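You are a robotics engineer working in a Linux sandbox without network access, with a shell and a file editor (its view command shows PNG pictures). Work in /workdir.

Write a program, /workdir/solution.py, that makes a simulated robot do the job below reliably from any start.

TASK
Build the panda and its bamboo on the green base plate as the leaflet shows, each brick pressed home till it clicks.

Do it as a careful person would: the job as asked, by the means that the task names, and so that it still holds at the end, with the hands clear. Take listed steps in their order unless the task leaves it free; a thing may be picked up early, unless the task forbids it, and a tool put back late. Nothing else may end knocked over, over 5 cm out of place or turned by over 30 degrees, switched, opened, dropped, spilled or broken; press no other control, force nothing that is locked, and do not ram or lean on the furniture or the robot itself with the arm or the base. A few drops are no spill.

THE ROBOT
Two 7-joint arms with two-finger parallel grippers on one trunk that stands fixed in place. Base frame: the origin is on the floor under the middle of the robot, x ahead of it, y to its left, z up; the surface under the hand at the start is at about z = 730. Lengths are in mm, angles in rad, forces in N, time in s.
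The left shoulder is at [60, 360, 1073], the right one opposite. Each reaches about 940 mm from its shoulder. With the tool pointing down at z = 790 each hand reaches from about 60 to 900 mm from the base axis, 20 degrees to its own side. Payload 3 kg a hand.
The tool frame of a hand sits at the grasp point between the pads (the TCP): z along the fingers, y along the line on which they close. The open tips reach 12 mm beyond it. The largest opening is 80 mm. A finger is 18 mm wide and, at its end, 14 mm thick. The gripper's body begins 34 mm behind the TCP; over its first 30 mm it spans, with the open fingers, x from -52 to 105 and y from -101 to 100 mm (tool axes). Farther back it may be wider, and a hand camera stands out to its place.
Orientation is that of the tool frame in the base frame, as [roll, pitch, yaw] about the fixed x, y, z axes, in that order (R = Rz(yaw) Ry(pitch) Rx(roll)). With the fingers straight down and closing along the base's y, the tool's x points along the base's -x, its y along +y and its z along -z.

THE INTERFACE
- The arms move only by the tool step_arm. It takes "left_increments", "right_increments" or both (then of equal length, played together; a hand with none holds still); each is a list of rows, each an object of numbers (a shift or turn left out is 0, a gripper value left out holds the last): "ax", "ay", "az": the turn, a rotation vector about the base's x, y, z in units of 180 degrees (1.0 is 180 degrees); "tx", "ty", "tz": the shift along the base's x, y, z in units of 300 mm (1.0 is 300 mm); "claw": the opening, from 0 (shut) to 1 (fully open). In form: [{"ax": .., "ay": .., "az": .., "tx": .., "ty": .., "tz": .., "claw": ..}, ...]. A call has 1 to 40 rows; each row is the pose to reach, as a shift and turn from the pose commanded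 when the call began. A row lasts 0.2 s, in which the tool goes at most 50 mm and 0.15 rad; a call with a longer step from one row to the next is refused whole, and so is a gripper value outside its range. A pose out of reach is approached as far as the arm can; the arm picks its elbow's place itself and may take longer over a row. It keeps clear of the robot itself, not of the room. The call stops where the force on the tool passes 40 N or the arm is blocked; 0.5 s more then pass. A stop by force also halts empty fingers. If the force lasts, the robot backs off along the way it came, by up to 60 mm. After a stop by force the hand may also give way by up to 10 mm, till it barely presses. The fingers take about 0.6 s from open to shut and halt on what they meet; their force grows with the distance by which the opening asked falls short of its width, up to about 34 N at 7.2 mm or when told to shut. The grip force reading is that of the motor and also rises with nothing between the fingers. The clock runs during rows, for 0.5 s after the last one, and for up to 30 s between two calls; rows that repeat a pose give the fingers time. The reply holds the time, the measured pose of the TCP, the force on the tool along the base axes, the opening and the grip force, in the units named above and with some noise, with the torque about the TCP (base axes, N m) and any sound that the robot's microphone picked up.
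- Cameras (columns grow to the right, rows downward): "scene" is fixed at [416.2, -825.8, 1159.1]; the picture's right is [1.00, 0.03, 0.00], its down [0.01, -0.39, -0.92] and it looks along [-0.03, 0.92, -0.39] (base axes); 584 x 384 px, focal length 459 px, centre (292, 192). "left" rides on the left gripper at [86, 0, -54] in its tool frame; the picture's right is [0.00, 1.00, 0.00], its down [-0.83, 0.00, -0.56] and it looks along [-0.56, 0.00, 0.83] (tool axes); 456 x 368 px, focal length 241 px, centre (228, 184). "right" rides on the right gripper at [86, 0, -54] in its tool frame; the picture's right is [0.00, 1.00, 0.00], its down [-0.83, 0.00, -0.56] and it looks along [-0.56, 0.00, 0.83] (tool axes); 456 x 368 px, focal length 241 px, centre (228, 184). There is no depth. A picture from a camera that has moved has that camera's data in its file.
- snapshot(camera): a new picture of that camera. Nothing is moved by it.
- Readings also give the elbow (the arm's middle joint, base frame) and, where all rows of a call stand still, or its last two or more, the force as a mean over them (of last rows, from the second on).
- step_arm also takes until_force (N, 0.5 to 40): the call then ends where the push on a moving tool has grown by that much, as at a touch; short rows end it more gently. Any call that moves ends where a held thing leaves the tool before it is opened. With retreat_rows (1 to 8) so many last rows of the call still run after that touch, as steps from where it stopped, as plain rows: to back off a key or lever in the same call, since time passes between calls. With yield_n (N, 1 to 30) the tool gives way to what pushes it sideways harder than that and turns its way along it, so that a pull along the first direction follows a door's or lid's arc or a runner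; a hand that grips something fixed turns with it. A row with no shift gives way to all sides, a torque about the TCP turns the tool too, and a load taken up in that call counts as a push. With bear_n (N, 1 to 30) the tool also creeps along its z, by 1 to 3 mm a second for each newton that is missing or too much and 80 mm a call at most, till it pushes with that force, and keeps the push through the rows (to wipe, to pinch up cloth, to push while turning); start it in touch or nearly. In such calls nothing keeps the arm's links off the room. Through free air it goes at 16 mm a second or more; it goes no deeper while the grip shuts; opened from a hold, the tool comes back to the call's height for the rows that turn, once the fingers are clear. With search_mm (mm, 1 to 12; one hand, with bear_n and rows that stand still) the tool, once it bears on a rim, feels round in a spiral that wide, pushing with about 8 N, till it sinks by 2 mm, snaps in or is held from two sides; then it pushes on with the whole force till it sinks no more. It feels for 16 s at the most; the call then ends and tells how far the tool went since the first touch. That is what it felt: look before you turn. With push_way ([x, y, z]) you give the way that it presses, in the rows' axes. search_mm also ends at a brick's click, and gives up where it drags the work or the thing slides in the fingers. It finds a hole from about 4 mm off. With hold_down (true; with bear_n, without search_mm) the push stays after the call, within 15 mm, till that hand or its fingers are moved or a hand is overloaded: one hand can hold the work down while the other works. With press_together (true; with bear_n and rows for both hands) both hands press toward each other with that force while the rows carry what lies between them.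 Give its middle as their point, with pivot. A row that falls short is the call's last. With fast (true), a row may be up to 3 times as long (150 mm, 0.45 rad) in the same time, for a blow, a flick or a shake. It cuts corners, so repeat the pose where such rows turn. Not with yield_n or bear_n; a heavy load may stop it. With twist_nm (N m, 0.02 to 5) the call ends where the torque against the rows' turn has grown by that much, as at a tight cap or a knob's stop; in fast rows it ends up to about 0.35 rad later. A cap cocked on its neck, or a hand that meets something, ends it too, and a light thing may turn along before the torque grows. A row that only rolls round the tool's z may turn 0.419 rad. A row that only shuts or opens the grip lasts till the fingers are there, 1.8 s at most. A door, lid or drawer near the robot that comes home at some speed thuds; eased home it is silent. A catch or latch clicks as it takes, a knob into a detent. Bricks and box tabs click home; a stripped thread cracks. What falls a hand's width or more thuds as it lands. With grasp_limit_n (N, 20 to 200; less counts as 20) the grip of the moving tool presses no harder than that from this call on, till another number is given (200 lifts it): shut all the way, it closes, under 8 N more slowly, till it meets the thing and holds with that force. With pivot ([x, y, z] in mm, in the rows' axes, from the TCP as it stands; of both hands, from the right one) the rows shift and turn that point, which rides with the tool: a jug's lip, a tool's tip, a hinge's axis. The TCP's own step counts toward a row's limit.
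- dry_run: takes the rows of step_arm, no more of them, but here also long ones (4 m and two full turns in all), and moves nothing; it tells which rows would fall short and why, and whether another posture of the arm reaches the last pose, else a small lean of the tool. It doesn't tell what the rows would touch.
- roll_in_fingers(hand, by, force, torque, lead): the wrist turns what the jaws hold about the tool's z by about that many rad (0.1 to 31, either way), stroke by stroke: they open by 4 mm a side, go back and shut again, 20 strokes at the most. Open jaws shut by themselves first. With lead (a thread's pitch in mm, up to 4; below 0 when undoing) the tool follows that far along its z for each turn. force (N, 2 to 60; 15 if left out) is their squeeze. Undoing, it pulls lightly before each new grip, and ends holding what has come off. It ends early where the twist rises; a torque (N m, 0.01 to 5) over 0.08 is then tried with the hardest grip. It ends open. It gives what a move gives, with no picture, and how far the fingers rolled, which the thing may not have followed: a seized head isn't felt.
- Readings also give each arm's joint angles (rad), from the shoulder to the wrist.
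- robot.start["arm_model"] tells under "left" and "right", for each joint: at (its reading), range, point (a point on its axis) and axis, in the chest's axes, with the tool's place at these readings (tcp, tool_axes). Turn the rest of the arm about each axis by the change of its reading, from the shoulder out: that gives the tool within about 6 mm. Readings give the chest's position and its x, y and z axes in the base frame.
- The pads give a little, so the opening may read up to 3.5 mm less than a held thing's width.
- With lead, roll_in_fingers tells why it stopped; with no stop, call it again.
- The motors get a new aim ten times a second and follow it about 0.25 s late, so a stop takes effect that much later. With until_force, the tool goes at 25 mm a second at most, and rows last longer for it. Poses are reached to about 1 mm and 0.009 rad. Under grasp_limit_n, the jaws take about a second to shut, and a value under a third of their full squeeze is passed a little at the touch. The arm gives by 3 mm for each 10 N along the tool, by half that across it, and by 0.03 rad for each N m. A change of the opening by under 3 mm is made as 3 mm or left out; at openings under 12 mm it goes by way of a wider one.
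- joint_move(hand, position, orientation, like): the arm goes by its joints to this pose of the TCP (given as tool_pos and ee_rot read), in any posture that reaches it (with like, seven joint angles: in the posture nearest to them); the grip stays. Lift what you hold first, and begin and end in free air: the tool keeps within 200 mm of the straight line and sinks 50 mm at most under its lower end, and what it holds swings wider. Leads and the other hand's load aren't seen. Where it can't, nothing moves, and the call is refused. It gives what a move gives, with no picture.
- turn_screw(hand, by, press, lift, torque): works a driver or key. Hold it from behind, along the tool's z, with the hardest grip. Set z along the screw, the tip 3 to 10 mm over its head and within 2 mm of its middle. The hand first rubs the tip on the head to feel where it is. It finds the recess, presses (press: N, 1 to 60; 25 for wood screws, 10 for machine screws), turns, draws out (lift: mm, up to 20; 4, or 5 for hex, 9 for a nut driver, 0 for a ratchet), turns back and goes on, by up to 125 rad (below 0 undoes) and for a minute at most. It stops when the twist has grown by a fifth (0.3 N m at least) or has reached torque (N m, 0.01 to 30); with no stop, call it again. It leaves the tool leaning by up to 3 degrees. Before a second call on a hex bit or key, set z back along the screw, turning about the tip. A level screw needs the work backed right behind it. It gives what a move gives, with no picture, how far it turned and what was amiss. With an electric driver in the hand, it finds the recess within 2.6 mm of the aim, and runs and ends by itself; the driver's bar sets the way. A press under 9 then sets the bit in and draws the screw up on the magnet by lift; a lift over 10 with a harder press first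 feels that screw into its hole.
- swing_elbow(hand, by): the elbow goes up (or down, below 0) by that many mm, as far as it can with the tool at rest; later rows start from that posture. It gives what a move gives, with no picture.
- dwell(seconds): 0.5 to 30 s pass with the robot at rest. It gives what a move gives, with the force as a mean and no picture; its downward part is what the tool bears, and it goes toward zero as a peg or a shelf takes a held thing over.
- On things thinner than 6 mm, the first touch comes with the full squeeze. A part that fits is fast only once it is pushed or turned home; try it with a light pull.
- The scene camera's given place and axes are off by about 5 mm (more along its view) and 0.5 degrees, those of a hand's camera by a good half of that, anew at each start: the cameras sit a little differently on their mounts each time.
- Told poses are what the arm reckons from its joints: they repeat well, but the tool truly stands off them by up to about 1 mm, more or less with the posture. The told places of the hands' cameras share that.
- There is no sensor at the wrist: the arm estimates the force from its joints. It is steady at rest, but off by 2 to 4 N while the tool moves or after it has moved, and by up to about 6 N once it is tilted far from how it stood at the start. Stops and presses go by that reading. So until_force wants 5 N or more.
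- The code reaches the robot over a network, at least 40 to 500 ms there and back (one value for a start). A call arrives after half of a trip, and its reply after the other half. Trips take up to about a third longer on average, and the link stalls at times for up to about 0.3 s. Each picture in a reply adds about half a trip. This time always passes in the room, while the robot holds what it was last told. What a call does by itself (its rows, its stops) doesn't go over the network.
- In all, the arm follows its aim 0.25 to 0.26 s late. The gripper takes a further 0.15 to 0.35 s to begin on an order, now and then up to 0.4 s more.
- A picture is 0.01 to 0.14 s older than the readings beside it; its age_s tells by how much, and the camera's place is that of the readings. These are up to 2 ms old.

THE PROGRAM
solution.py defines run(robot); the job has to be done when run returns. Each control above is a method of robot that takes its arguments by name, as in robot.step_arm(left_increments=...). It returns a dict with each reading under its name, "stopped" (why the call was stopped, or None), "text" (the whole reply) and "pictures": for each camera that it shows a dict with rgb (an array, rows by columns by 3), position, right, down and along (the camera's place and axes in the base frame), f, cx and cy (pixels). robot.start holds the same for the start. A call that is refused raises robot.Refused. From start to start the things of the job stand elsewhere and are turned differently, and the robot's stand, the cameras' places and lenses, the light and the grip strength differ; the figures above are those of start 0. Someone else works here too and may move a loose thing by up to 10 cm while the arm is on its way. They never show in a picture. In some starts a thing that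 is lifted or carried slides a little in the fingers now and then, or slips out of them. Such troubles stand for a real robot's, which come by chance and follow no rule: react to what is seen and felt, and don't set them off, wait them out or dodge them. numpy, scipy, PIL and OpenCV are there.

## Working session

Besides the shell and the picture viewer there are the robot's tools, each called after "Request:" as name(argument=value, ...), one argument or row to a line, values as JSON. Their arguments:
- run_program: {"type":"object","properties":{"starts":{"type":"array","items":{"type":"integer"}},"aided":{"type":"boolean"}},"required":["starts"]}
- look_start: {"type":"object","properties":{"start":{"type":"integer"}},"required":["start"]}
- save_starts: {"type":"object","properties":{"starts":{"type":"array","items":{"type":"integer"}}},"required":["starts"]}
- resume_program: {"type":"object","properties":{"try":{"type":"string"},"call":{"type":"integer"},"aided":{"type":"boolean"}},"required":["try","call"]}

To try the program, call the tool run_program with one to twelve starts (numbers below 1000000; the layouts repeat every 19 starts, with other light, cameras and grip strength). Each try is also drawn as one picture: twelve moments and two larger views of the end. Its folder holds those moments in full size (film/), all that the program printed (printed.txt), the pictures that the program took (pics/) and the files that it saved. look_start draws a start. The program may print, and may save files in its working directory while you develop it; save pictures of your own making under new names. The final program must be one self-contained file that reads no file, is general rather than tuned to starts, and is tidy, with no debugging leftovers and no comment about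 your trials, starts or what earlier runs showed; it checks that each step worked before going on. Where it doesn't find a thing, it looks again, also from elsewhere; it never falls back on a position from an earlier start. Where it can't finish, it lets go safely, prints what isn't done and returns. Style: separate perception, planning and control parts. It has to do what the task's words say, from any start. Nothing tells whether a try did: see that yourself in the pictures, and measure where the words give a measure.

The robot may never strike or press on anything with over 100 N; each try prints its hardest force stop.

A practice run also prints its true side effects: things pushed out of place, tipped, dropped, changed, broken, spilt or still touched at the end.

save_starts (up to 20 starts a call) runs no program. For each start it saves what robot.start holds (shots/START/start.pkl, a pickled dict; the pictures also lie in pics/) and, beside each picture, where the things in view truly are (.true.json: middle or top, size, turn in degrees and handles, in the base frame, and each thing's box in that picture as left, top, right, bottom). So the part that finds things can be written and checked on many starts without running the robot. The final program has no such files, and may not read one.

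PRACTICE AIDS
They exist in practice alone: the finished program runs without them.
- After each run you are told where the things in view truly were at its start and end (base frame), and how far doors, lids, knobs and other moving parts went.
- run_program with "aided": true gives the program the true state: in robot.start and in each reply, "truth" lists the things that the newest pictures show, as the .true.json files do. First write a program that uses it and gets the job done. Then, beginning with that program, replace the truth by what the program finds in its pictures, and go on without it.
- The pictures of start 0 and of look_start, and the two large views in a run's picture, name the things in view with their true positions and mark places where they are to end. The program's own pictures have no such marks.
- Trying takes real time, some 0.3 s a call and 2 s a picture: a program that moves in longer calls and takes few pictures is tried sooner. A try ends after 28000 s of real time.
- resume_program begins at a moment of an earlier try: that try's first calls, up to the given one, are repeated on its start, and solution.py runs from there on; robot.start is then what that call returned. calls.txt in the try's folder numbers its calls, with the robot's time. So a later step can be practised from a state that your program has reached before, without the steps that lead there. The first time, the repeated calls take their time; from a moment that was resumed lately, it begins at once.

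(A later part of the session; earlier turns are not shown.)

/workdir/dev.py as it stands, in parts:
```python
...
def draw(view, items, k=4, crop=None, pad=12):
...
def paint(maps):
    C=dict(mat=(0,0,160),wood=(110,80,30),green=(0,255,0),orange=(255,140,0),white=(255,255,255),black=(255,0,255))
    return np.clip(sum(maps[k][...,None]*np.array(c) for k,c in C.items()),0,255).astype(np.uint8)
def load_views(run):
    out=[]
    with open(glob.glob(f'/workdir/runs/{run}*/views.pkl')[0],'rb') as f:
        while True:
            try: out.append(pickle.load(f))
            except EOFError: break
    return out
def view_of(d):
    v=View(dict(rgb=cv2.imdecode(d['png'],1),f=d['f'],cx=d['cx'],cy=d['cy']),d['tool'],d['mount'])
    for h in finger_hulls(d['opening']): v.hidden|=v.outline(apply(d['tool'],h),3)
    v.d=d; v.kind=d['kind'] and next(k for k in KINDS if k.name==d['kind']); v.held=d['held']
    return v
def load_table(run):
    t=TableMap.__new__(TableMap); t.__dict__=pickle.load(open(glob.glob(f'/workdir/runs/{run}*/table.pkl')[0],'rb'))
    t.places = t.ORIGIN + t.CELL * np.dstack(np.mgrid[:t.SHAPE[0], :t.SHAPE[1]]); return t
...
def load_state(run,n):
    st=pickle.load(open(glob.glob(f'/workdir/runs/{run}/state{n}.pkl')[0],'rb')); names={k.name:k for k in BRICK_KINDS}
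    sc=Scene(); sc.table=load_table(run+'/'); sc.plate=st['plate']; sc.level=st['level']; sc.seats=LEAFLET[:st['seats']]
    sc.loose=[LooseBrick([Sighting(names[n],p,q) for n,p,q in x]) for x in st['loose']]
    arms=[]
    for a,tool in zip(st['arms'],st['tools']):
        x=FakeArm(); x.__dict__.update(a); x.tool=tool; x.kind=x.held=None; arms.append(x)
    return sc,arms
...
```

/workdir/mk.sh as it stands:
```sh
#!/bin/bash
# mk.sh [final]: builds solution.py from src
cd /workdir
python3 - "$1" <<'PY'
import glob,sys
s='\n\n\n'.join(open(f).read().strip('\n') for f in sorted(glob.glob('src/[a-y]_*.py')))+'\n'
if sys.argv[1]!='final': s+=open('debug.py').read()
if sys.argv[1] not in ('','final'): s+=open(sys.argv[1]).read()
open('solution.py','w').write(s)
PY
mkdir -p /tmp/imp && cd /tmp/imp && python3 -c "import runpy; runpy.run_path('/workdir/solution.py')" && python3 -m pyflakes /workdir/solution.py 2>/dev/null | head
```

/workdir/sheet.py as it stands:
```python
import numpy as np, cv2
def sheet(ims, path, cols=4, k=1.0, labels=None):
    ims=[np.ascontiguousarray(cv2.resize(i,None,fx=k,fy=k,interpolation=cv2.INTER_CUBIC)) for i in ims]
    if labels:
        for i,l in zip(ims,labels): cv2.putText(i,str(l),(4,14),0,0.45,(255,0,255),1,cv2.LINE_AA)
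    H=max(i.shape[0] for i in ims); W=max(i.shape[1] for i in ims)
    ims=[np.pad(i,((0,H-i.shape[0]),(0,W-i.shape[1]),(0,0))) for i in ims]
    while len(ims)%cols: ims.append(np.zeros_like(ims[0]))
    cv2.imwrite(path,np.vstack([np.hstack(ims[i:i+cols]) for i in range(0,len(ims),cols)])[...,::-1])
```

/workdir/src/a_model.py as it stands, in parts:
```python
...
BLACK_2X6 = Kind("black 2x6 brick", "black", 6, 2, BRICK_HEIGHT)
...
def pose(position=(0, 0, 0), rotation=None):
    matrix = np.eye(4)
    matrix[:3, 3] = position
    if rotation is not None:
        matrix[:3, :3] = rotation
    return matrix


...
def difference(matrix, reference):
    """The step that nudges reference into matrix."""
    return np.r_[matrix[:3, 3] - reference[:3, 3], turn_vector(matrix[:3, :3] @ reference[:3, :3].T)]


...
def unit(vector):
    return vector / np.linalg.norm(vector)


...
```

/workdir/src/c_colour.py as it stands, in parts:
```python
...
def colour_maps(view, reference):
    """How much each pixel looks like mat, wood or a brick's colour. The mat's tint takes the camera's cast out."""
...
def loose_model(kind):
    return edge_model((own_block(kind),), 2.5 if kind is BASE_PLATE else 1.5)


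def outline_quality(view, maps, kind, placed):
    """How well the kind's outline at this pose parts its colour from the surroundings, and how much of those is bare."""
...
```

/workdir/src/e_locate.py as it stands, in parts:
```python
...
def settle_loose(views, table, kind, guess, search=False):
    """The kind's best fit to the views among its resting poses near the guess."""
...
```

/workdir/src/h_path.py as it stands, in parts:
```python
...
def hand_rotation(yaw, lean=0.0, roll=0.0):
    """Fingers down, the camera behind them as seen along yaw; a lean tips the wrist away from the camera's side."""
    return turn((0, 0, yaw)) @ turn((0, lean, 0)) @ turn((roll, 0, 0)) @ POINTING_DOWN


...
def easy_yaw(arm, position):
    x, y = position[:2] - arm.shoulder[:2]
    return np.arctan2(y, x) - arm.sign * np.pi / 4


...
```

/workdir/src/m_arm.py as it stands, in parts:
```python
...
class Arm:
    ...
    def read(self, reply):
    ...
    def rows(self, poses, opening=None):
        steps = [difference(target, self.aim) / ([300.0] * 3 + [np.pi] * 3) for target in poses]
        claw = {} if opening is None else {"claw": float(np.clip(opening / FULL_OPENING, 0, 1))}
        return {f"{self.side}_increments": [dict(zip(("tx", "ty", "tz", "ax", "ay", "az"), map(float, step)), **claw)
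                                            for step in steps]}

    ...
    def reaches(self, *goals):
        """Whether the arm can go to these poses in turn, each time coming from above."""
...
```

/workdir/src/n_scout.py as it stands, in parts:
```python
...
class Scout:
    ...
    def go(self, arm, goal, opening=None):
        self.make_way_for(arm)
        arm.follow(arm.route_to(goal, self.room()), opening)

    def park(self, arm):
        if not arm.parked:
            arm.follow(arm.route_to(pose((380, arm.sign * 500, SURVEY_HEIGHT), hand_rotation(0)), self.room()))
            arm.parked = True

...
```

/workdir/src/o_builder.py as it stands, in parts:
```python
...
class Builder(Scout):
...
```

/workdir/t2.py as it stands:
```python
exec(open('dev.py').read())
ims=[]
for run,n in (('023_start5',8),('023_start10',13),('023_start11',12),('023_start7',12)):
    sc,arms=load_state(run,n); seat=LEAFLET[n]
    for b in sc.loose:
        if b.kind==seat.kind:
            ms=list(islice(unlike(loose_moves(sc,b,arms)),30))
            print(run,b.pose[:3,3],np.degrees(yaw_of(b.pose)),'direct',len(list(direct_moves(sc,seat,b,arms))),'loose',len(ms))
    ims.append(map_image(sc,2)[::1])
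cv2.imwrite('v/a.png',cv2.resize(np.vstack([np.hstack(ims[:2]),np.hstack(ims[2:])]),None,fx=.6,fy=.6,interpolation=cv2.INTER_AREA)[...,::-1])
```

```bash
cd /workdir && sed -i "s#runs/{run}\*/views.pkl#runs/{run}/views.pkl#; s#runs/{run}\*/table.pkl#runs/{run}/table.pkl#; s#load_table(run+'/')#load_table(run)#" dev.py && sed -i 's#/workdir/runs/$1\*/log.txt#/workdir/runs/$1/log.txt#; s/s\/ left \\\[\[^\]\]\*\\\]\/\//\/feel\/s\/ left \\[[^]]*\\]\/\//' lg && cat lg && python3 t2.py; ./lg 023_start7 12 12 | sed -n '2,5p;10,32p' | cut -c1-110
```

```text
#!/bin/bash
# lg RUN_startN [from-seat] [to-seat] [width]: compact log
awk -v s="${2:--1}" -v e="${3:-99}" '/== seat/{if($4>=s)on=1; if($4>e)exit} s<0||on' /workdir/runs/$1/log.txt | grep -v "fingers\|HEARD click" | sed 's/  */ /g; s/\[ /[/g; s/\. / /g; s/\.\]/]/g; s/ brick//; s/ F \[[^]]*\] w [0-9.]*//; /feel/s/ left \[[^]]*\]//' | cut -c1-${4:-170}
023_start5 [709.85 -95.21 730.72] -2.3560972503493938 direct 0 loose 0
023_start10 [ 724.39 -489.88  736.68] 81.18931035033272 direct 0 loose 1
023_start11 [240.48 385.67 735.63] 0.22585478165587122 direct 8 loose 30
023_start7 [520.75 441.57 730.3 ] 7.85845461752389 direct 3 loose 18
 447.7 unreachable left [(array([521.4, 437.1, 749.8]), 133, 0, 0.4), (array([563.2, -118.5, 839 ]), -2, 0, 0.
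 447.7 unreachable left [(array([521.5, 435.8, 751.4]), 134, 12, 0.4), (array([563.2, -117.2, 840.6]), -2, 12,
 447.7 unreachable left [(array([520.8, 441.6, 749.8]), 133, 0, 0.4)]
 447.7 unreachable left [(array([520.9, 440.3, 751.4]), 133, 12, 0.4)]
 459.6 unreachable left [(array([478.6, 13.7, 755.3]), -120, 0, 0.0)]
 459.6 unreachable left [(array([460.6, 13.7, 755.3]), -118, 0, 0.0)]
 459.6 unreachable left [(array([478.6, -4.3, 755.3]), -118, 0, 0.0)]
 459.6 unreachable left [(array([478.6, 31.7, 755.3]), -121, 0, 0.0)]
 459.6 unreachable left [(array([460.6, -4.3, 755.3]), -117, 0, 0.0)]
 459.6 unreachable left [(array([460.6, 31.7, 755.3]), -120, 0, 0.0)]
 459.6 unreachable left [(array([496.6, 13.7, 755.3]), -121, 0, 0.0)]
 459.6 unreachable left [(array([478.6, 49.7, 755.3]), -123, 0, 0.0)]
 459.6 unreachable left [(array([496.6, 31.7, 755.3]), -122, 0, 0.0)]
 459.6 unreachable left [(array([460.6, 49.7, 755.3]), -122, 0, 0.0)]
 459.6 unreachable left [(array([496.6, 49.7, 755.3]), -124, 0, 0.0)]
 459.6 unreachable left [(array([442.6, 13.7, 755.3]), -117, 0, 0.0)]
 459.6 unreachable left [(array([442.6, 31.7, 755.3]), -119, 0, 0.0)]
 459.6 unreachable left [(array([478.6, 67.7, 755.3]), -124, 0, 0.0)]
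 459.6 unreachable left [(array([460.6, 67.7, 755.3]), -123, 0, 0.0)]
 459.6 unreachable left [(array([442.6, 49.7, 755.3]), -120, 0, 0.0)]
 459.6 unreachable left [(array([496.6, 67.7, 755.3]), -126, 0, 0.0)]
 459.6 unreachable left [(array([442.6, -4.3, 755.3]), -116, 0, 0.0)]
 459.6 unreachable left [(array([514.6, 31.7, 755.3]), -123, 0, 0.0)]
 459.6 unreachable left [(array([478.6, 85.7, 755.3]), -126, 0, 0.0)]
 459.6 SETBACK there is no room to put the down
 463.8 laying [-0 0 1] True lean 0 [-0 -0 10]
 463.8 unreachable left [(array([478.6, 13.7, 755.3]), -120, 0, 0.0)]
```

View /workdir/v/a.png

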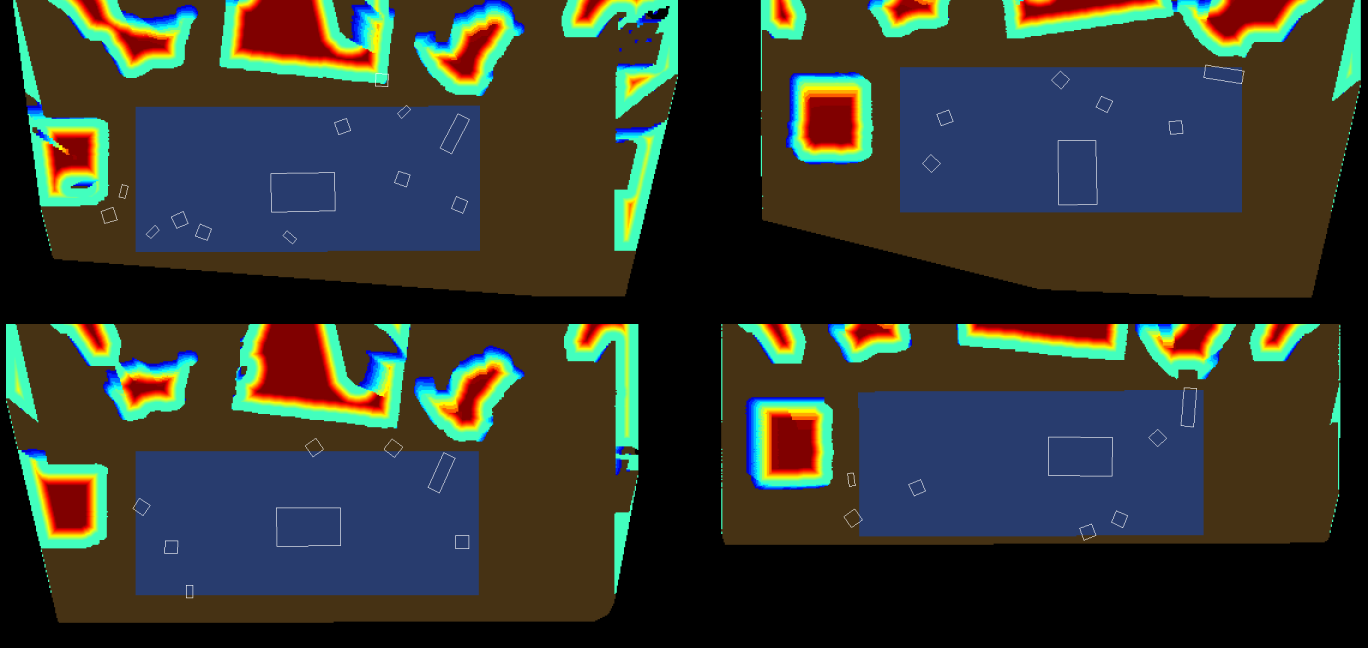

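```bash
cd /workdir && python3 - <<'E'
import pickle,numpy as np
s=pickle.load(open('shots/7/start.pkl','rb'))
for side in ('left','right'):
    m=s['arm_model'][side]
    for k,v in m.items(): print(side,k,np.round(v,3).tolist())
print([k for k in s])
E
cat x_q.py; grep "stock" runs/023_start5/log.txt; ./lg 023_start12 6 6 | cut -c1-200 | head -24
```

```text
left at [0.211, 0.002, 0.08, 2.323, 0.002, 0.818, 0.289]
left range [[-2.862, 2.862], [-1.728, 1.728], [-2.862, 2.862], [0.105, 3.037], [-2.862, 2.862], [-0.576, 3.124], [-3.648, 2.077]]
left point [[60.0, 360.0, 0.0], [60.0, 360.0, 0.0], [60.6, 359.9, 316.0], [139.7, 336.2, 315.8], [461.9, 239.6, 113.1], [461.9, 239.6, 113.1], [546.1, 214.4, 6.0]]
left axis [[0.0, 0.0, -1.0], [0.21, 0.978, 0.0], [-0.002, 0.0, -1.0], [0.287, 0.958, -0.0], [-0.698, 0.209, 0.684], [0.286, 0.958, -0.001], [0.002, 0.001, 1.0]]

def run(robot):
    a = Arm(robot, 'left'); a.play(a.line_to(pose((470.3, 200.3, 950.3), hand_rotation(0.5)))); s = a.aim
    def show(n): print(n, a.aim[:3, 3], a.tool[:3, 3], Rotation.from_matrix(a.tool[:3, :3]).as_euler('xyz') * 1e3, file=_LOG)
    show('s')
    for i in range(1, 15): a.play([nudged(s, 0.25 * i * np.array([1, -0.6, -0.8, 0, 0, 0]))]); show('xyz')
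    s = a.aim
    for i in range(1, 9): a.play([nudged(s, 0.0025 * i * np.array([0, 0, 0, 1, -0.6, 0.8]))]); show('rot')
    s = a.aim
    for i in range(1, 9): a.play([nudged(s, np.array([0.3 * i, 0, -3 * i, 0, 0, 0]))]); show('big')
  81.6 stock 20 of 19 B2x4(571 122 736 q2.3) W2x2(297 -160 736 q2.3) B1x2(317 135 736 q2.2) W2x2p(335 276 736 q2.3) B2x2(462 -145 736 q2.2) G2x2(593 3 736 q2.2) B2x4(520 14 736 q2.2) W2x2p(397 339 736 q2.2) W1x2(630 -150 736 q2.1) W2x6(575 -276 737 q2.1) B2x2(359 410 736 q2.2) O2x2(329 351 736 q2.1) W2x4(654 392 732 q2.0 t6) W2x6(521 -177 736 q2.0) B1x2(329 477 736 q2.1) W1x2(430 550 730 q2.0) G2x2(397 -288 736 q1.9) W2x2p(370 587 730 q2.0) B2x6(439 -53 736 q1.9) W2x2(709 -95 730 q1.3)
 350.4 == seat 6 black 2x6 cpu 44 13:19:33 call 197
 350.4 move left black 2x6 direct [448.8 3.4 755.6] w 32.0 lean 0 up [0 0 1]
 352.8 #43 identify black 2x6 -> black 1x2 brick 0.56 [445 43.7 736.1] [-3.7 40.3 -0 -0.1 -0.1 -1565.5]
 365.2 #44 build 0.51 [2.6 0.6 -0.7 0.1 0.5 1.4]
 365.2 strays black 2x6 [44, 45] near [470.5 -134.3 736.1] 230 [449.8 -19 756.3] [462 -149.3 788.1] [282.6 -256.5 785.5]
 381.4 strays black 2x6 [46, 47, 48] near [449.8 -19 756.3] 80 [447.8 -9.4 751.9]
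 381.4 stray fit black 2x6 [447.8 -9.4 751.9] None
 381.4 EXAMINE False False
 410.5 strays black 2x6 [49, 50, 51] near [462 -149.3 788.1] 80 [458.1 -123.6 786.2]
 410.5 stray fit black 2x6 [458.1 -123.6 786.2] None
 410.5 EXAMINE False False
 428.6 unreachable right [(array([279.5, -256.2, 866.7]), 68, 6, 2.2)]
 428.6 unreachable right [(array([295.6, -270.7, 906.2]), 73, 6, 1.9)]
 441.8 strays black 2x6 [52, 53, 54] near [282.6 -256.5 785.5] 80 [335.5 -211 756.1]
 441.8 stray fit black 2x6 [335.5 -211 756.1] ('0.36', array([348.7, -244.4, 768.6]), 'z', array([10 , 0 , -0.6]))
 441.8 EXAMINE False False
 466.1 strays black 2x6 [55, 56, 57] near [473.1 -133.7 766.1] 80 [459.6 -117.2 784.5]
 466.1 stray fit black 2x6 [459.6 -117.2 784.5] None
 466.1 stray fit black 2x6 [410.7 -187.5 758.4] ('0.23', array([370.6, -187.1, 767.7]), 'z', array([-2.9, -3 , 9.1]))
 466.1 stray fit black 2x6 [394.5 -109.2 758.4] ('0.40', array([348.1, -116.6, 743.4]), 'z', array([3.1, 0 , 9.5]))
 466.1 stray fit black 2x6 [442.1 -181 758.4] ('0.16', array([427.4, -203.5, 770.3]), 'z', array([3.8, -0.6, 9.2]))
 466.1 stray fit black 2x6 [435.6 -149.6 758.4] None
 466.1 stray fit black 2x6 [425.8 -102.6 758.4] ('0.15', array([391.1, -108.3, 773.6]), 'z', array([2.1, 3 , 9.3]))
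 466.1 stray fit black 2x6 [473.4 -174.4 758.4] ('0.14', array([458.2, -189.1, 771.9]), 'z', array([-0.6, 2.9, 9.5]))Traceback (most recent call last):
  File "<stdin>", line 5, in <module>
    return _wrapfunc(a, 'round', decimals=decimals, out=out)
    return _wrapit(obj, method, *args, **kwds)
    result = getattr(arr, method)(*args, **kwds)
numpy._core._exceptions._UFuncOutputCastingError: Cannot cast ufunc 'multiply' output from dtype('float64') to dtype('bool') with casting rule 'same_kind'
```

```bash
cd /workdir && rm -f v/*.png; python3 - <<'E'
import pickle,numpy as np
s=pickle.load(open('shots/7/start.pkl','rb'))
m=s['arm_model']['right']
for k,v in m.items(): print(k,v)
print(s['arm_model']['left']['tcp'],s['arm_model']['left']['tool_axes'])
print([k for k in s])
E
cat > t2.py <<'E'
exec(open('dev.py').read())
V=load_views('023_start12'); sc,arms=load_state('023_start12',6); v=view_of(V[43]); m=colour_maps(v,v.d['tint'])
b=next(b for b in sc.loose if b.kind==BLACK_2X6); ims=[v.rgb,paint(m)]
for k,s in b.sightings.items():
    f=settle_loose([v],sc.table,k,s.pose,search=True); print(k.name,s.quality,f.support,f.count,outline_quality(v,m,k,f.pose),f.pose[:3,3])
    if k==BLACK_2X6: ims.append(draw(v,[(loose_model(k),f.pose)],k=1))
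cv2.imwrite('v/a.png',np.hstack(ims)[...,::-1])
E
python3 t2.py; grep -h identify runs/023*/log.txt | awk '{for(i=1;i<=NF;i++) if($i ~ /^0\.[0-9][0-9]$/){print $4, $i; break}}' | sort | awk '{a[$1]=a[$1]" "$2} END{for(k in a) print k, a[k]}' | cut -c1-130
```

```text
at [0.05794, -0.16092, 0.05986, 2.37295, 0.01222, 0.92956, 0.10996]
range [[-2.86234, 2.86234], [-1.72788, 1.72788], [-2.86234, 2.86234], [0.10472, 3.03687], [-2.86234, 2.86234], [-0.57596, 3.12414], [-3.64774, 2.07694]]
point [[60.0, -360.0, 0.0], [60.0, -360.0, 0.0], [9.4, -362.9, 311.9], [90.3, -353.3, 325.1], [445.1, -313.2, 161.5], [445.1, -313.2, 161.5], [532.5, -303.5, 54.5]]
axis [[0.0, 0.0, 1.0], [-0.0579, 0.9983, 0.0], [-0.16, -0.0093, 0.9871], [-0.1167, 0.9931, -0.0096], [0.7965, 0.0878, -0.5983], [-0.1095, 0.994, 0.0002], [-0.0001, 0.0002, -1.0]]
slides [False, False, False, False, False, False, False]
tcp [532.5, -303.5, -45.5]
tool_axes [[-1.0, 0.0002, 0.0001], [0.0002, 1.0, 0.0002], [-0.0001, 0.0002, -1.0]]
[545.9, 214.3, -94.0] [[-1.0, 0.0006, 0.0015], [0.0006, 1.0, -0.0009], [-0.0015, -0.0009, -1.0]]
['stopped', 'text', 'time', 'left_tool_pos', 'left_ee_rot', 'left_wrist_force', 'left_moment', 'left_gripper_width', 'left_grasp_force', 'left_joint angles', 'left_elbow', 'right_tool_pos', 'right_ee_rot', 'right_wrist_force', 'right_moment', 'right_gripper_width', 'right_grasp_force', 'right_joint angles', 'right_elbow', 'chest position', 'chest axes', 'pictures', 'arm_model']
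black 2x6 brick 1.7743417154930405 0.5491782567098338 606 (np.float32(0.8674137), np.float32(0.81857765)) [449.72   4.1  736.57]
black 2x2 brick 1.5484786607035257 0.45099094462581196 246 (np.float32(0.6363126), np.float32(0.64285713)) [453.7  -29.48 736.24]
black 2x4 brick 1.5156751145536138 0.4551494022800816 426 (np.float32(0.70895755), np.float32(0.67239636)) [451.81 -12.57 736.24]
black 1x2 brick 1.3773016019919322 0.5642391803389372 169 (np.float32(0.5489501), np.float32(0.53386456)) [445.03  43.73 736.14]
orange  0.72 0.74 0.77 0.80 0.81 0.82 0.83 0.84 0.84 0.84 0.85 0.85 0.85 0.85 0.86
white  0.44 0.56 0.62 0.62 0.66 0.70 0.71 0.72 0.73 0.73 0.73 0.73 0.74 0.74 0.74 0.74 0.75 0.75 0.75 0.76 0.76 0.76 0.76 0.76 0.7
black  0.56 0.62 0.63 0.63 0.64 0.67 0.67 0.68 0.68 0.71 0.71 0.71 0.72 0.72 0.72 0.72 0.72 0.72 0.72 0.73 0.73 0.74 0.74 0.74 0.7
green  0.69 0.70 0.73 0.77 0.77 0.77 0.78 0.81 0.82 0.84
```

View /workdir/v/a.png

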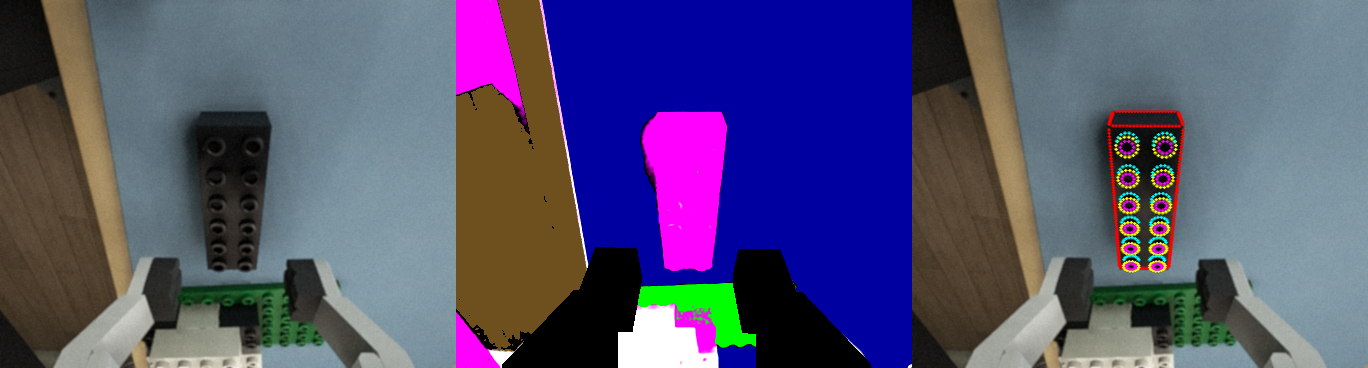

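```bash
cd /workdir && cat > x_reach.py <<'E'

def run(robot):
    b = Builder(robot); R, L = b.arms
    out = open('reach.txt', 'w'); texts = []
    dry = robot.dry_run
    class W:
        Refused = robot.Refused
        def dry_run(self, **k):
            r = dry(**k); texts.append(r['text']); return r
        def __getattr__(self, n): return getattr(robot, n)
    L.robot = R.robot = W()
    def test(a, x, y, tw, lean=0, roll=0):
        p = np.array([x, y, 755.]); t = pose(p, hand_rotation(easy_yaw(a, p) + np.radians(tw), np.radians(lean), np.radians(roll)))
        ok = a.reaches(t); print(a.side, x, y, tw, lean, roll, int(ok), '|', '' if ok else texts[-1].replace('\n', ' ')[:400], file=out); out.flush()
    b.park(R); b.park(L)
    for x in (200, 240, 280, 320, 380):
        for y in (0, 150, 300, 400, 500): test(R, x, y, 0)
    b.go(L, pose((520, 441, 850), hand_rotation(0)))
    for x, y in ((521, 437), (478, 13), (400, 200), (700, 300), (350, 500), (560, -300)):
        for tw in (-160, -145, -130, -115, 115, 130, 145, 160): test(L, x, y, tw)
    for x, y in ((240, 385), (200, 360), (260, 450)):
        for tw in (-135, -45, 45, 135):
            for lean, roll in ((0, 0), (12, 0), (24, 0), (34, 0), (-12, 0), (-24, 0), (0, 12), (0, -12), (0, 24), (0, -24)): test(L, x, y, tw, lean, roll)
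    p = np.array([520.8, 441.6, 850]); b.go(L, pose(p, hand_rotation(easy_yaw(L, p) + np.radians(-137))))
    print('joints', robot.dwell(seconds=0.5)['left_joint angles'], file=out)
    for tw in (-120, -90, -45, 0, 90): test(L, 478, 13, tw)
E
./mk.sh x_reach.py
```

```text
(no output)
```

Request:
run_program(
  starts=[7],
)

```text
start 7: the program ran to its end; ended at 34 s after 204 calls; force stops 0; side effects: none; picture: runs/024_start7/film.png
truly, at the start (base frame, mm): green base plate middle [580.0, -132.0, 741.0], turned -90.0 degrees; white two-by-two brick middle [614.0, 393.0, 748.0], turned 158.0 degrees; black two-by-four brick middle [563.0, 131.0, 748.0], turned -143.0 degrees; black two-by-four brick middle [721.0, -132.0, 748.0], turned -118.0 degrees; white two-by-two building plate middle [669.0, -20.0, 741.0], turned -30.0 degrees; white two-by-two building plate middle [593.0, 267.0, 741.0], turned 55.0 degrees; white two-by-four brick middle [768.0, 356.0, 745.0], turned -140.0 degrees; black two-by-six brick middle [447.0, 69.0, 748.0], turned -50.0 degrees; white two-by-six brick middle [442.0, -367.0, 748.0], turned 125.0 degrees; white two-by-two brick middle [563.0, -318.0, 748.0], turned 120.0 degrees; black one-by-two brick middle [746.0, 136.0, 746.0], turned 142.0 degrees; white one-by-two brick middle [413.0, -22.0, 748.0], turned -13.0 degrees; white one-by-two brick middle [523.0, 442.0, 742.0], turned 8.0 degrees; white two-by-six brick middle [700.0, -402.0, 748.0], turned 175.0 degrees; black two-by-two brick middle [422.0, -230.0, 748.0], turned 158.0 degrees; black two-by-two brick middle [426.0, 438.0, 745.0], turned -56.0 degrees
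truly, at the end (base frame, mm): green base plate middle [580.0, -132.0, 741.0], turned -90.0 degrees; white two-by-two brick middle [614.0, 393.0, 748.0], turned 158.0 degrees; black two-by-four brick middle [563.0, 131.0, 748.0], turned -143.0 degrees; black two-by-four brick middle [721.0, -132.0, 748.0], turned -118.0 degrees; white two-by-two building plate middle [669.0, -20.0, 741.0], turned -30.0 degrees; white two-by-two building plate middle [593.0, 267.0, 741.0], turned 55.0 degrees; white two-by-four brick middle [768.0, 356.0, 745.0], turned -140.0 degrees; black two-by-six brick middle [447.0, 69.0, 748.0], turned -50.0 degrees; white two-by-six brick middle [442.0, -367.0, 748.0], turned 125.0 degrees; white two-by-two brick middle [563.0, -318.0, 748.0], turned 120.0 degrees; black one-by-two brick middle [401.0, 339.0, 748.0], turned -12.0 degrees; black one-by-two brick middle [746.0, 136.0, 746.0], turned 142.0 degrees; white one-by-two brick middle [413.0, -22.0, 748.0], turned -13.0 degrees; white one-by-two brick middle [523.0, 442.0, 742.0], turned 8.0 degrees; white two-by-six brick middle [700.0, -402.0, 748.0], turned 175.0 degrees; black two-by-two brick middle [422.0, -230.0, 748.0], turned 158.0 degrees
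```

```bash
cd /workdir && f=runs/024_start7/reach.txt; grep -m2 " 0 | " $f; python3 - <<'E'
import re,collections
L=open('/workdir/runs/024_start7/reach.txt').read().split('\n')
why=collections.OrderedDict(); rows=collections.OrderedDict()
for l in L:
    if '|' not in l: print(l); continue
    a,t=l.split('|',1); w=a.split()
    key=re.sub(r'[\d.]+','#',t).strip()
    c='.' if w[6]=='1' else why.setdefault(key,chr(65+len(why)))
    if w[0]=='right': rows.setdefault(('R',w[1]),[]).append(w[2]+c)
    elif w[1] in('240','200','260'): rows.setdefault(('L',w[1],w[2],w[3]),[]).append(f'{w[4]}/{w[5]}{c}')
    else: rows.setdefault(('L',w[1],w[2]),[]).append(w[3]+c)
for k,v in rows.items(): print(*k,':',*v)
for k,c in why.items(): print(c,k[:260])
E
```

```text
right 200 300 0 0 0 0 | right hand would fall short: row 5 (row 5: the arm would meet the robot's body; short by 29.0 mm and 0.0 rad; no clear posture reaches the last pose from here; it does with the tool turned by [-0.14, 0.227, 0.0] rad about the base axes)
right 200 400 0 0 0 0 | right hand would fall short: row 4, 5 (row 4: the arm would meet the other arm; short by 83.0 mm and 0.192 rad; no clear posture reaches the last pose from here)
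joints [-0.405, 0.192, 0.216, 2.51, -0.096, 0.44, -3.107]

R 200 : 0. 150. 300A 400B 500B
R 240 : 0. 150. 300. 400C 500B
R 280 : 0. 150. 300. 400. 500D
R 320 : 0. 150. 300. 400E 500B
R 380 : 0. 150. 300. 400B 500B
L 521 437 : -160. -145. -130. -115. 115. 130. 145. 160.
L 478 13 : -160F -145G -130F -115F 115. 130. 145. 160. -120. -90. -45. 0. 90.
L 400 200 : -160F -145. -130F -115F 115. 130. 145. 160.
L 700 300 : -160. -145F -130F -115. 115. 130. 145. 160.
L 350 500 : -160. -145. -130. -115. 115. 130. 145. 160.
L 560 -300 : -160H -145I -130I -115J 115K 130K 145K 160K
L 240 385 -135 : 0/0L 12/0M 24/0N 34/0O -12/0L -24/0P 0/12F 0/-12L 0/24. 0/-24F
L 240 385 -45 : 0/0Q 12/0Q 24/0Q 34/0Q -12/0R -24/0R 0/12Q 0/-12Q 0/24J 0/-24.
L 240 385 45 : 0/0Q 12/0Q 24/0. 34/0. -12/0S -24/0T 0/12Q 0/-12R 0/24Q 0/-24R
L 240 385 135 : 0/0Q 12/0R 24/0R 34/0R -12/0Q -24/0Q 0/12Q 0/-12Q 0/24. 0/-24J
L 200 360 -135 : 0/0U 12/0V 24/0W 34/0J -12/0X -24/0L 0/12Y 0/-12V 0/24Z 0/-24V
L 200 360 -45 : 0/0J 12/0J 24/0J 34/0J -12/0J -24/0J 0/12T 0/-12J 0/24T 0/-24J
L 200 360 45 : 0/0J 12/0V 24/0V 34/0[ -12/0T -24/0J 0/12J 0/-12J 0/24J 0/-24J
L 200 360 135 : 0/0J 12/0J 24/0J 34/0J -12/0W -24/0J 0/12J 0/-12T 0/24W 0/-24T
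L 260 450 -135 : 0/0L 12/0. 24/0F 34/0\ -12/0L -24/0. 0/12L 0/-12L 0/24. 0/-24M
L 260 450 -45 : 0/0M 12/0M 24/0M 34/0. -12/0M -24/0M 0/12. 0/-12. 0/24Q 0/-24.
L 260 450 45 : 0/0M 12/0. 24/0. 34/0. -12/0] -24/0N 0/12M 0/-12M 0/24M 0/-24M
L 260 450 135 : 0/0M 12/0M 24/0M 34/0. -12/0M -24/0M 0/12. 0/-12. 0/24. 0/-24R
A right hand would fall short: row # (row #: the arm would meet the robot's body; short by # mm and # rad; no clear posture reaches the last pose from here; it does with the tool turned by [-#, #, #] rad about the base axes)
B right hand would fall short: row #, # (row #: the arm would meet the other arm; short by # mm and # rad; no clear posture reaches the last pose from here)
C right hand would fall short: row #, # (row #: the arm would meet the robot's body; short by # mm and # rad; no clear posture reaches the last pose from here)
D right hand would fall short: row #, # (row #: the arm is stretched; short by # mm and # rad; no clear posture reaches the last pose from here)
E right hand would fall short: row # (row #: the arm is stretched; short by # mm and # rad; no clear posture reaches the last pose from here; it does with the tool turned by [#, -#, #] rad about the base axes)
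F left hand would fall short: row #, # (row #: joint # at its end (# is at the shoulder); short by # mm and # rad; another posture of the arm reaches the last pose)
G left hand would fall short: row #, #, # (row #: joint # at its end (# is at the shoulder); short by # mm and # rad; another posture of the arm reaches the last pose)
H left hand would fall short: row #, #, #, # (row #: joint # at its end (# is at the shoulder); short by # mm and # rad; no clear posture reaches the last pose from here)
I left hand would fall short: row #, #, # (row #: joint # at its end (# is at the shoulder); short by # mm and # rad; no clear posture reaches the last pose from here)
J left hand would fall short: row #, # (row #: joint # at its end (# is at the shoulder); short by # mm and # rad; no clear posture reaches the last pose from here)
K left hand would fall short: row #, # (row #: the arm is stretched; short by # mm and # rad; no clear posture reaches the last pose from here)
L left hand would fall short: row #, # (row #: joint #, # at its end (# is at the shoulder); short by # mm and # rad; another posture of the arm reaches the last pose)
M left hand would fall short: row # (row #: joint # at its end (# is at the shoulder); short by # mm and # rad; another posture of the arm reaches the last pose)
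N left hand would fall short: row #, # (row #: the arm would meet the robot's body; short by # mm and # rad; no clear posture reaches the last pose from here; it does with the tool turned by [-#, -#, -#] rad about the base axes)
O left hand would fall short: row #, # (row #: joint #, # at its end (# is at the shoulder); short by # mm and # rad; no clear posture reaches the last pose from here; it does with the tool turned by [-#, #, -#] rad about the base axes)
P left hand would fall short: row # (row #: joint #, # at its end (# is at the shoulder); short by # mm and # rad; another posture of the arm reaches the last pose)
Q left hand would fall short: row #, # (row #: joint # at its end (# is at the shoulder); short by # mm and # rad; no clear posture reaches the last pose from here; it does with the tool turned by [-#, #, #] rad about the base axes)
R left hand would fall short: row #, # (row #: joint # at its end (# is at the shoulder); short by # mm and # rad; no clear posture reaches the last pose from here; it does with the tool turned by [-#, #, -#] rad about the base axes)
S left hand would fall short: row #, # (row #: the arm would meet the robot's body; short by # mm and # rad; no clear posture reaches the last pose from here; it does with the tool turned by [-#, #, #] rad about the base axes)
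T left hand would fall short: row #, # (row #: the arm would meet the robot's body; short by # mm and # rad; no clear posture reaches the last pose from here)
U left hand would fall short: row #, # (row #: joint #, # at its end (# is at the shoulder); short by # mm and # rad; no clear posture reaches the last pose from here; it does with the tool turned by [#, #, #] rad about the base axes)
V left hand would fall short: row #, # (row #: joint # at its end (# is at the shoulder); short by # mm and # rad; no clear posture reaches the last pose from here; it does with the tool turned by [#, #, #] rad about the base axes)
W left hand would fall short: row #, # (row #: joint #, # at its end (# is at the shoulder); short by # mm and # rad; no clear posture reaches the last pose from here)
X left hand would fall short: row #, # (row #: joint #, # at its end (# is at the shoulder); short by # mm and # rad; no clear posture reaches the last pose from here; it does with the tool turned by [-#, #, #] rad about the base axes)
Y left hand would fall short: row #, # (row #: joint #, # at its end (# is at the shoulder); short by # mm and # rad; no clear posture reaches the last pose from here; it does with the tool turned by [#, #, -#] rad about the base axes)
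Z left hand would fall short: row #, # (row #: the arm would meet the robot's body; short by # mm and # rad; no clear posture reaches the last pose from here; it does with the tool turned by [#, #, -#] rad about the base axes)
[ left hand would fall short: row # (row #: the arm would meet the robot's body; short by # mm and # rad; no clear posture reaches the last pose from here; it does with the tool turned by [-#, #, #] rad about the base axes)
\ left hand would fall short: row #, # (row #: joint #, # at its end (# is at the shoulder); short by # mm and # rad; no clear posture reaches the last pose from here; it does with the tool turned by [-#, -#, -#] rad about the base axes)
] left hand would fall short: row # (row #: the arm would meet the robot's body; short by # mm and # rad; another posture of the arm reaches the last pose)
```

```bash
cd /workdir && rm -f v/*.png; cat > t2.py <<'E'
exec(open('dev.py').read())
V=load_views('023_start10'); ims=[view_of(V[i]).rgb for i in (0,1,2)]
s=cv2.imread('shots/10/pics/000_scene.png')[...,::-1]
a=np.hstack(ims); b=cv2.resize(s,None,fx=a.shape[1]/s.shape[1],fy=a.shape[1]/s.shape[1],interpolation=cv2.INTER_CUBIC)[150:700]
cv2.imwrite('v/a.png',np.vstack([a,b])[...,::-1])
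import json
for t in json.load(open('shots/10/pics/000_scene.true.json'))['things']:
    if 'brick' not in t['name'] and 'plate' not in t['name']: print(t['name'],t.get('centre'),t.get('size'),t.get('foot_top_z'))
E
python3 t2.py
```

```text
(no output)
```

View /workdir/v/a.png

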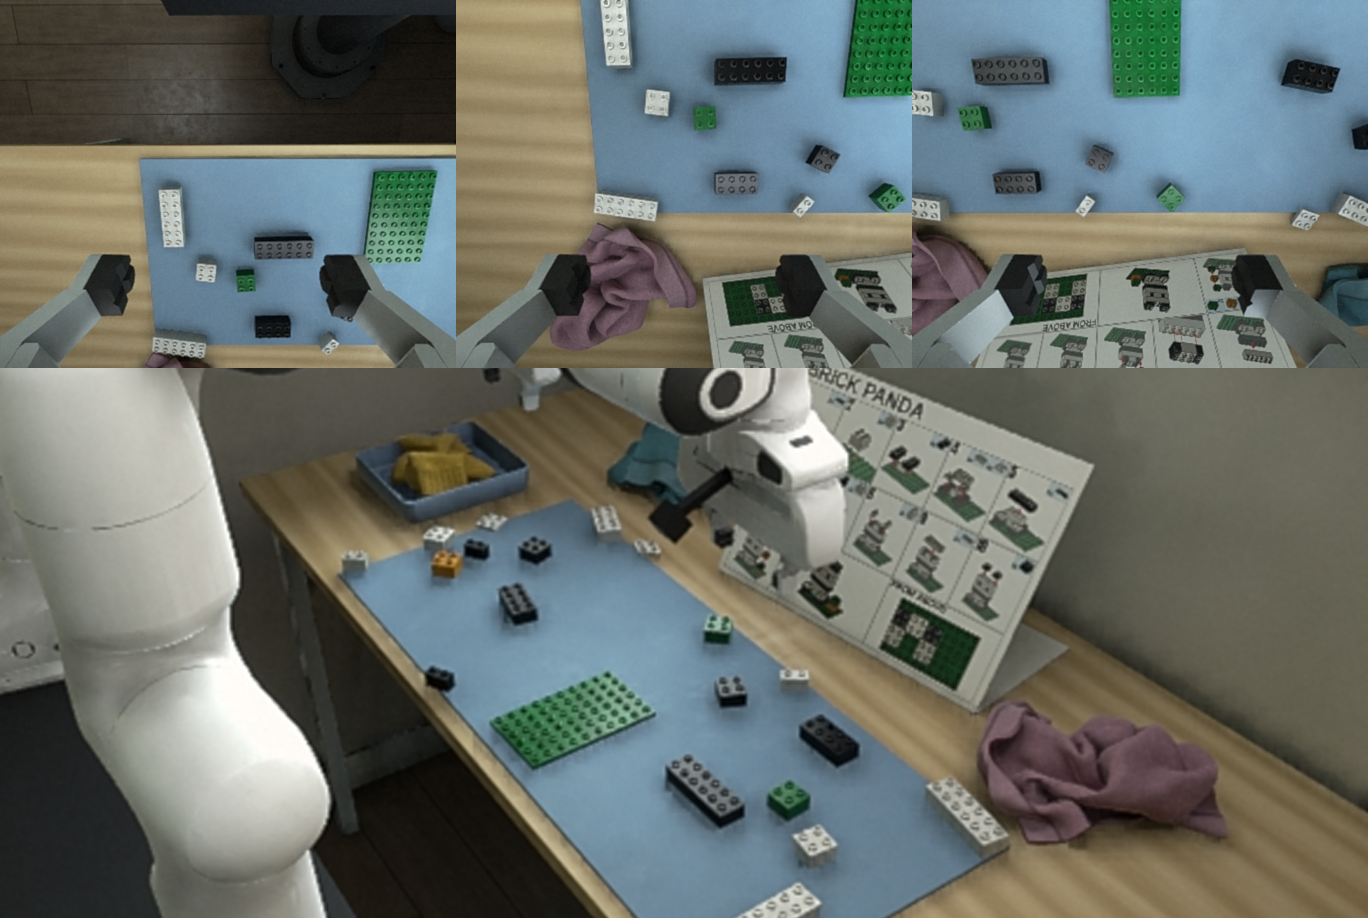

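```bash
cd /workdir && ./lg 023_start8 17 17 | cut -c1-170 | sed -n '1,40p'; ./lg 023_start12 3 3 | head -12
```

```text
 647.0 == seat 17 orange 2x2 cpu 45 13:27:38 call 356
 654.6 move left orange 2x2 RELOCATE [421.3 381.8 754.3] w 32.0 lean 10 up [0 0 1]
 658.1 #57 identify orange 2x2 -> 0.81 [423.4 378.9 733.6] [2.7 0.5 -1.5 -42.4 -29.5 9.5]
 662.0 feel 7 free
 663.9 laying [0 -0 1] True lean 0 [-0 0 10]
 670.5 feel 5 touch
 672.8 unreachable left [(array([458.4, 14.9, 756.9]), 41, 12, 0.0), (array([499.4, -221.9, 782.5]), -77, 12, 0.0)]
 672.8 unreachable left [(array([460.2, 14.9, 756.9]), -49, 12, 0.0), (array([499.4, -221.9, 782.5]), -77, 12, 0.0)]
 677.7 unreachable right [(array([460.2, 13.1, 756.9]), 47, 12, 0.0), (array([499.4, -221.9, 782.5]), 122, 12, 0.0)]
 677.7 move left orange 2x2 direct [458.4 13.1 756.9] w 32.0 lean 12 up [0 0 1]
 682.0 #58 identify orange 2x2 -> 0.85 [459.4 13.1 735.7] [0.1 -1 -0.1 0.3 -0.3 11.1]
 685.6 feel 7 free
 687.6 unreachable left [(array([498.9, -221.9, 782.3]), -77, 12, 0.0)]
 687.6 laying [0 0 1] True lean 12 [0 0 10]
 692.6 feel 5 touch
 695.1 unreachable left [(array([477.1, -3.3, 756.9]), 42, 12, 0.0), (array([499.4, -221.9, 782.5]), -77, 12, 0.0)]
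 695.1 unreachable left [(array([478.9, -3.3, 756.9]), -48, 12, 0.0), (array([499.4, -221.9, 782.5]), -77, 12, 0.0)]
 700.1 unreachable right [(array([478.9, -5.1, 756.9]), 51, 12, 0.0), (array([499.4, -221.9, 782.5]), 122, 12, 0.0)]
 700.1 move left orange 2x2 direct [477.1 -5.1 756.9] w 32.0 lean 12 up [0 0 1]
 705.4 #59 identify orange 2x2 -> 0.86 [478.5 -4.4 735.9] [0.5 -0.2 0.1 0.1 -0.2 4.8]
 709.7 feel 7 free
 711.1 unreachable left [(array([498.6, -222 , 782.5]), -77, 12, 0.0)]
 711.1 laying [0 0 1] True lean 12 [0 0 10]
 716.2 feel 5 touch
 718.6 unreachable left [(array([458.8, 15.2, 756.9]), 42, 12, 0.0), (array([499.4, -221.9, 782.5]), -77, 12, 0.0)]
 718.6 unreachable left [(array([460.6, 15.2, 756.9]), -48, 12, 0.0), (array([499.4, -221.9, 782.5]), -77, 12, 0.0)]
 723.5 unreachable right [(array([460.7, 13.4, 756.9]), 48, 12, 0.0), (array([499.4, -221.9, 782.5]), 122, 12, 0.0)]
 723.5 move left orange 2x2 direct [458.9 13.4 756.9] w 32.0 lean 12 up [0 0 1]
 727.9 #60 identify orange 2x2 -> 0.84 [459.6 13.9 735.8] [-0.1 -0.4 0 0.3 -0.3 7.1]
 731.4 feel 7 free
 733.4 unreachable left [(array([498.8, -221.9, 782.6]), -77, 12, 0.0)]
 733.4 laying [0 0 1] True lean 12 [0 -0 10]
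 738.3 feel 5 touch
 740.8 unreachable left [(array([479 , -3.1, 756.9]), -48, 12, 0.0), (array([499.4, -221.9, 782.5]), -77, 12, 0.0)]
 740.8 unreachable left [(array([477.2, -3.1, 756.9]), 42, 12, 0.0), (array([499.4, -221.9, 782.5]), -77, 12, 0.0)]
 745.9 unreachable right [(array([479 , -4.9, 756.9]), 51, 12, 0.0), (array([499.4, -221.9, 782.5]), 122, 12, 0.0)]
 745.9 move left orange 2x2 direct [477.2 -4.9 756.9] w 32.0 lean 12 up [0 0 1]
 750.6 #61 identify orange 2x2 -> 0.85 [478.8 -4.3 735.8] [0.7 -0.3 -0 0.1 -0.2 0.1]
 754.1 feel 7 free
 755.4 unreachable left [(array([499 , -221.9, 782.5]), -77, 12, 0.0)]
 194.6 == seat 3 white 2x4 cpu 32 13:14:53 call 108
 198.2 move left white 2x4 direct [696 270.7 756 ] w 32.0 lean 0 up [0 0 1]
 201.7 #25 identify white 2x4 -> 0.44 [695.9 270.1 736.3] [-0.1 -0.6 -0.2 -0.3 -0.1 -20.6]
 209.9 strays white 2x4 [26, 27] near [696 270.7 736.1] 230 [695.1 269.8 754.8] [700 434 758.1]
 225.6 strays white 2x4 [28, 29, 30] near [695.1 269.8 754.8] 80 [694.9 270.8 752.7]
 225.6 stray fit white 2x4 [694.9 270.8 752.7] ('1.01', array([695 , 270.6, 747.2]), 'z', array([0 , 0.2, 10 ]))
 225.6 EXAMINE True False
 225.6 unreachable left [(array([695.1, 270.8, 757.1]), 5, 1, 0.0), (array([436.4, -128.2, 781.2]), -69, 0, 0.0)]
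 225.6 move left white 2x4 direct [695.1 270.8 757.1] w 32.0 lean 1 up [0 0 1]
 237.5 #31 identify white 2x4 -> 0.56 [694.6 271.1 736.4] [-0.4 0.6 -1.1 15.4 -4.2 -14.4]
 241.2 feel 7 free
 246.9 #32 held 0.60 [0 0.5 -2.1 1.8 0 -4 ]
```

```bash
cd /workdir && python3 - <<'E'
p='src/m_arm.py'; s=open(p).read()
s=s.replace('''        steps = [difference(target, self.aim) / ([300.0] * 3 + [np.pi] * 3) for target in poses]
''','''        steps = np.array([difference(target, self.aim) for target in poses])
        for last, step in zip(steps[:-1, 3:], steps[1:, 3:]):
            if last @ step < -1:            # past half a turn, the turn is counted on
                step -= 2 * np.pi * unit(step)
        steps /= [300.0] * 3 + [np.pi] * 3
''')
open(p,'w').write(s)
E
cat > x_reach.py <<'E'

def run(robot):
    b = Builder(robot); R, L = b.arms
    out = open('reach.txt', 'w'); texts = []
    dry = robot.dry_run
    class W:
        Refused = robot.Refused
        def dry_run(self, **k):
            r = dry(**k); texts.append(r['text']); return r
        def __getattr__(self, n): return getattr(robot, n)
    L.robot = R.robot = W()
    def P(a, x, y, z, tw, lean=0, roll=0):
        p = np.array([x, y, z]); return pose(p, hand_rotation(easy_yaw(a, p) + np.radians(tw), np.radians(lean), np.radians(roll)))
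    def test(a, *w):
        ok = a.reaches(P(a, *w)); print(a.side, *w, int(ok), '|', '' if ok else texts[-1].replace('\n', ' ')[27:400], file=out); out.flush()
    def joints(): r = robot.dwell(seconds=0.5); print('joints', r['left_joint angles'], r['left_elbow'], file=out)
    b.park(R); b.park(L); joints()
    b.go(L, pose((520, 441, 850), hand_rotation(0))); joints()
    for x, y in ((478, 13), (400, 200), (700, 300)):
        for tw in (-160, -145, -130, -115): test(L, x, y, 755, tw)
    b.go(L, P(L, 520.8, 441.6, 850, -47)); joints()
    for tw in (-150, -120, -90, 120): test(L, 478, 13, 755, tw)
    for lean in (12, -12):
        b.park(L); b.go(L, P(L, 458, 13, 900, -139, lean)); joints()
        test(L, 499, -222, 782, -77, lean)
        b.go(L, P(L, 458, 13, 900, 41, lean)); joints()
        test(L, 499, -222, 782, -77, lean)
        b.go(L, P(L, 458, 13, 900, -49, lean)); joints()
        test(L, 499, -222, 782, -77, lean)
    b.park(L); joints()
E
./mk.sh x_reach.py
```

```text
(no output)
```

Request:
run_program(
  starts=[7],
)

```text
start 7: the program ran to its end; ended at 74 s after 49 calls; force stops 0; side effects: none; picture: runs/025_start7/film.png
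truly, at the start (base frame, mm): green base plate middle [580.0, -132.0, 741.0], turned -90.0 degrees; white two-by-two brick middle [614.0, 393.0, 748.0], turned 158.0 degrees; black two-by-four brick middle [563.0, 131.0, 748.0], turned -143.0 degrees; black two-by-four brick middle [721.0, -132.0, 748.0], turned -118.0 degrees; white two-by-two building plate middle [669.0, -20.0, 741.0], turned -30.0 degrees; white two-by-two building plate middle [593.0, 267.0, 741.0], turned 55.0 degrees; white two-by-four brick middle [768.0, 356.0, 745.0], turned -140.0 degrees; black two-by-six brick middle [447.0, 69.0, 748.0], turned -50.0 degrees; white two-by-six brick middle [442.0, -367.0, 748.0], turned 125.0 degrees; white two-by-two brick middle [563.0, -318.0, 748.0], turned 120.0 degrees; black one-by-two brick middle [746.0, 136.0, 746.0], turned 142.0 degrees; white one-by-two brick middle [413.0, -22.0, 748.0], turned -13.0 degrees; white one-by-two brick middle [523.0, 442.0, 742.0], turned 8.0 degrees; white two-by-six brick middle [700.0, -402.0, 748.0], turned 175.0 degrees; black two-by-two brick middle [422.0, -230.0, 748.0], turned 158.0 degrees; black two-by-two brick middle [426.0, 438.0, 745.0], turned -56.0 degrees
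truly, at the end (base frame, mm): green base plate middle [580.0, -132.0, 741.0], turned -90.0 degrees; white two-by-two brick middle [614.0, 393.0, 748.0], turned 158.0 degrees; black two-by-four brick middle [563.0, 131.0, 748.0], turned -143.0 degrees; black two-by-four brick middle [721.0, -132.0, 748.0], turned -118.0 degrees; white two-by-two building plate middle [669.0, -20.0, 741.0], turned -30.0 degrees; white two-by-two building plate middle [593.0, 267.0, 741.0], turned 55.0 degrees; white two-by-four brick middle [768.0, 356.0, 745.0], turned -140.0 degrees; black two-by-six brick middle [447.0, 69.0, 748.0], turned -50.0 degrees; white two-by-six brick middle [442.0, -367.0, 748.0], turned 125.0 degrees; white two-by-two brick middle [563.0, -318.0, 748.0], turned 120.0 degrees; black one-by-two brick middle [401.0, 339.0, 748.0], turned -12.0 degrees; black one-by-two brick middle [746.0, 136.0, 746.0], turned 142.0 degrees; white one-by-two brick middle [413.0, -22.0, 748.0], turned -13.0 degrees; white one-by-two brick middle [523.0, 442.0, 742.0], turned 8.0 degrees; white two-by-six brick middle [700.0, -402.0, 748.0], turned 175.0 degrees; black two-by-two brick middle [422.0, -230.0, 748.0], turned 158.0 degrees
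```

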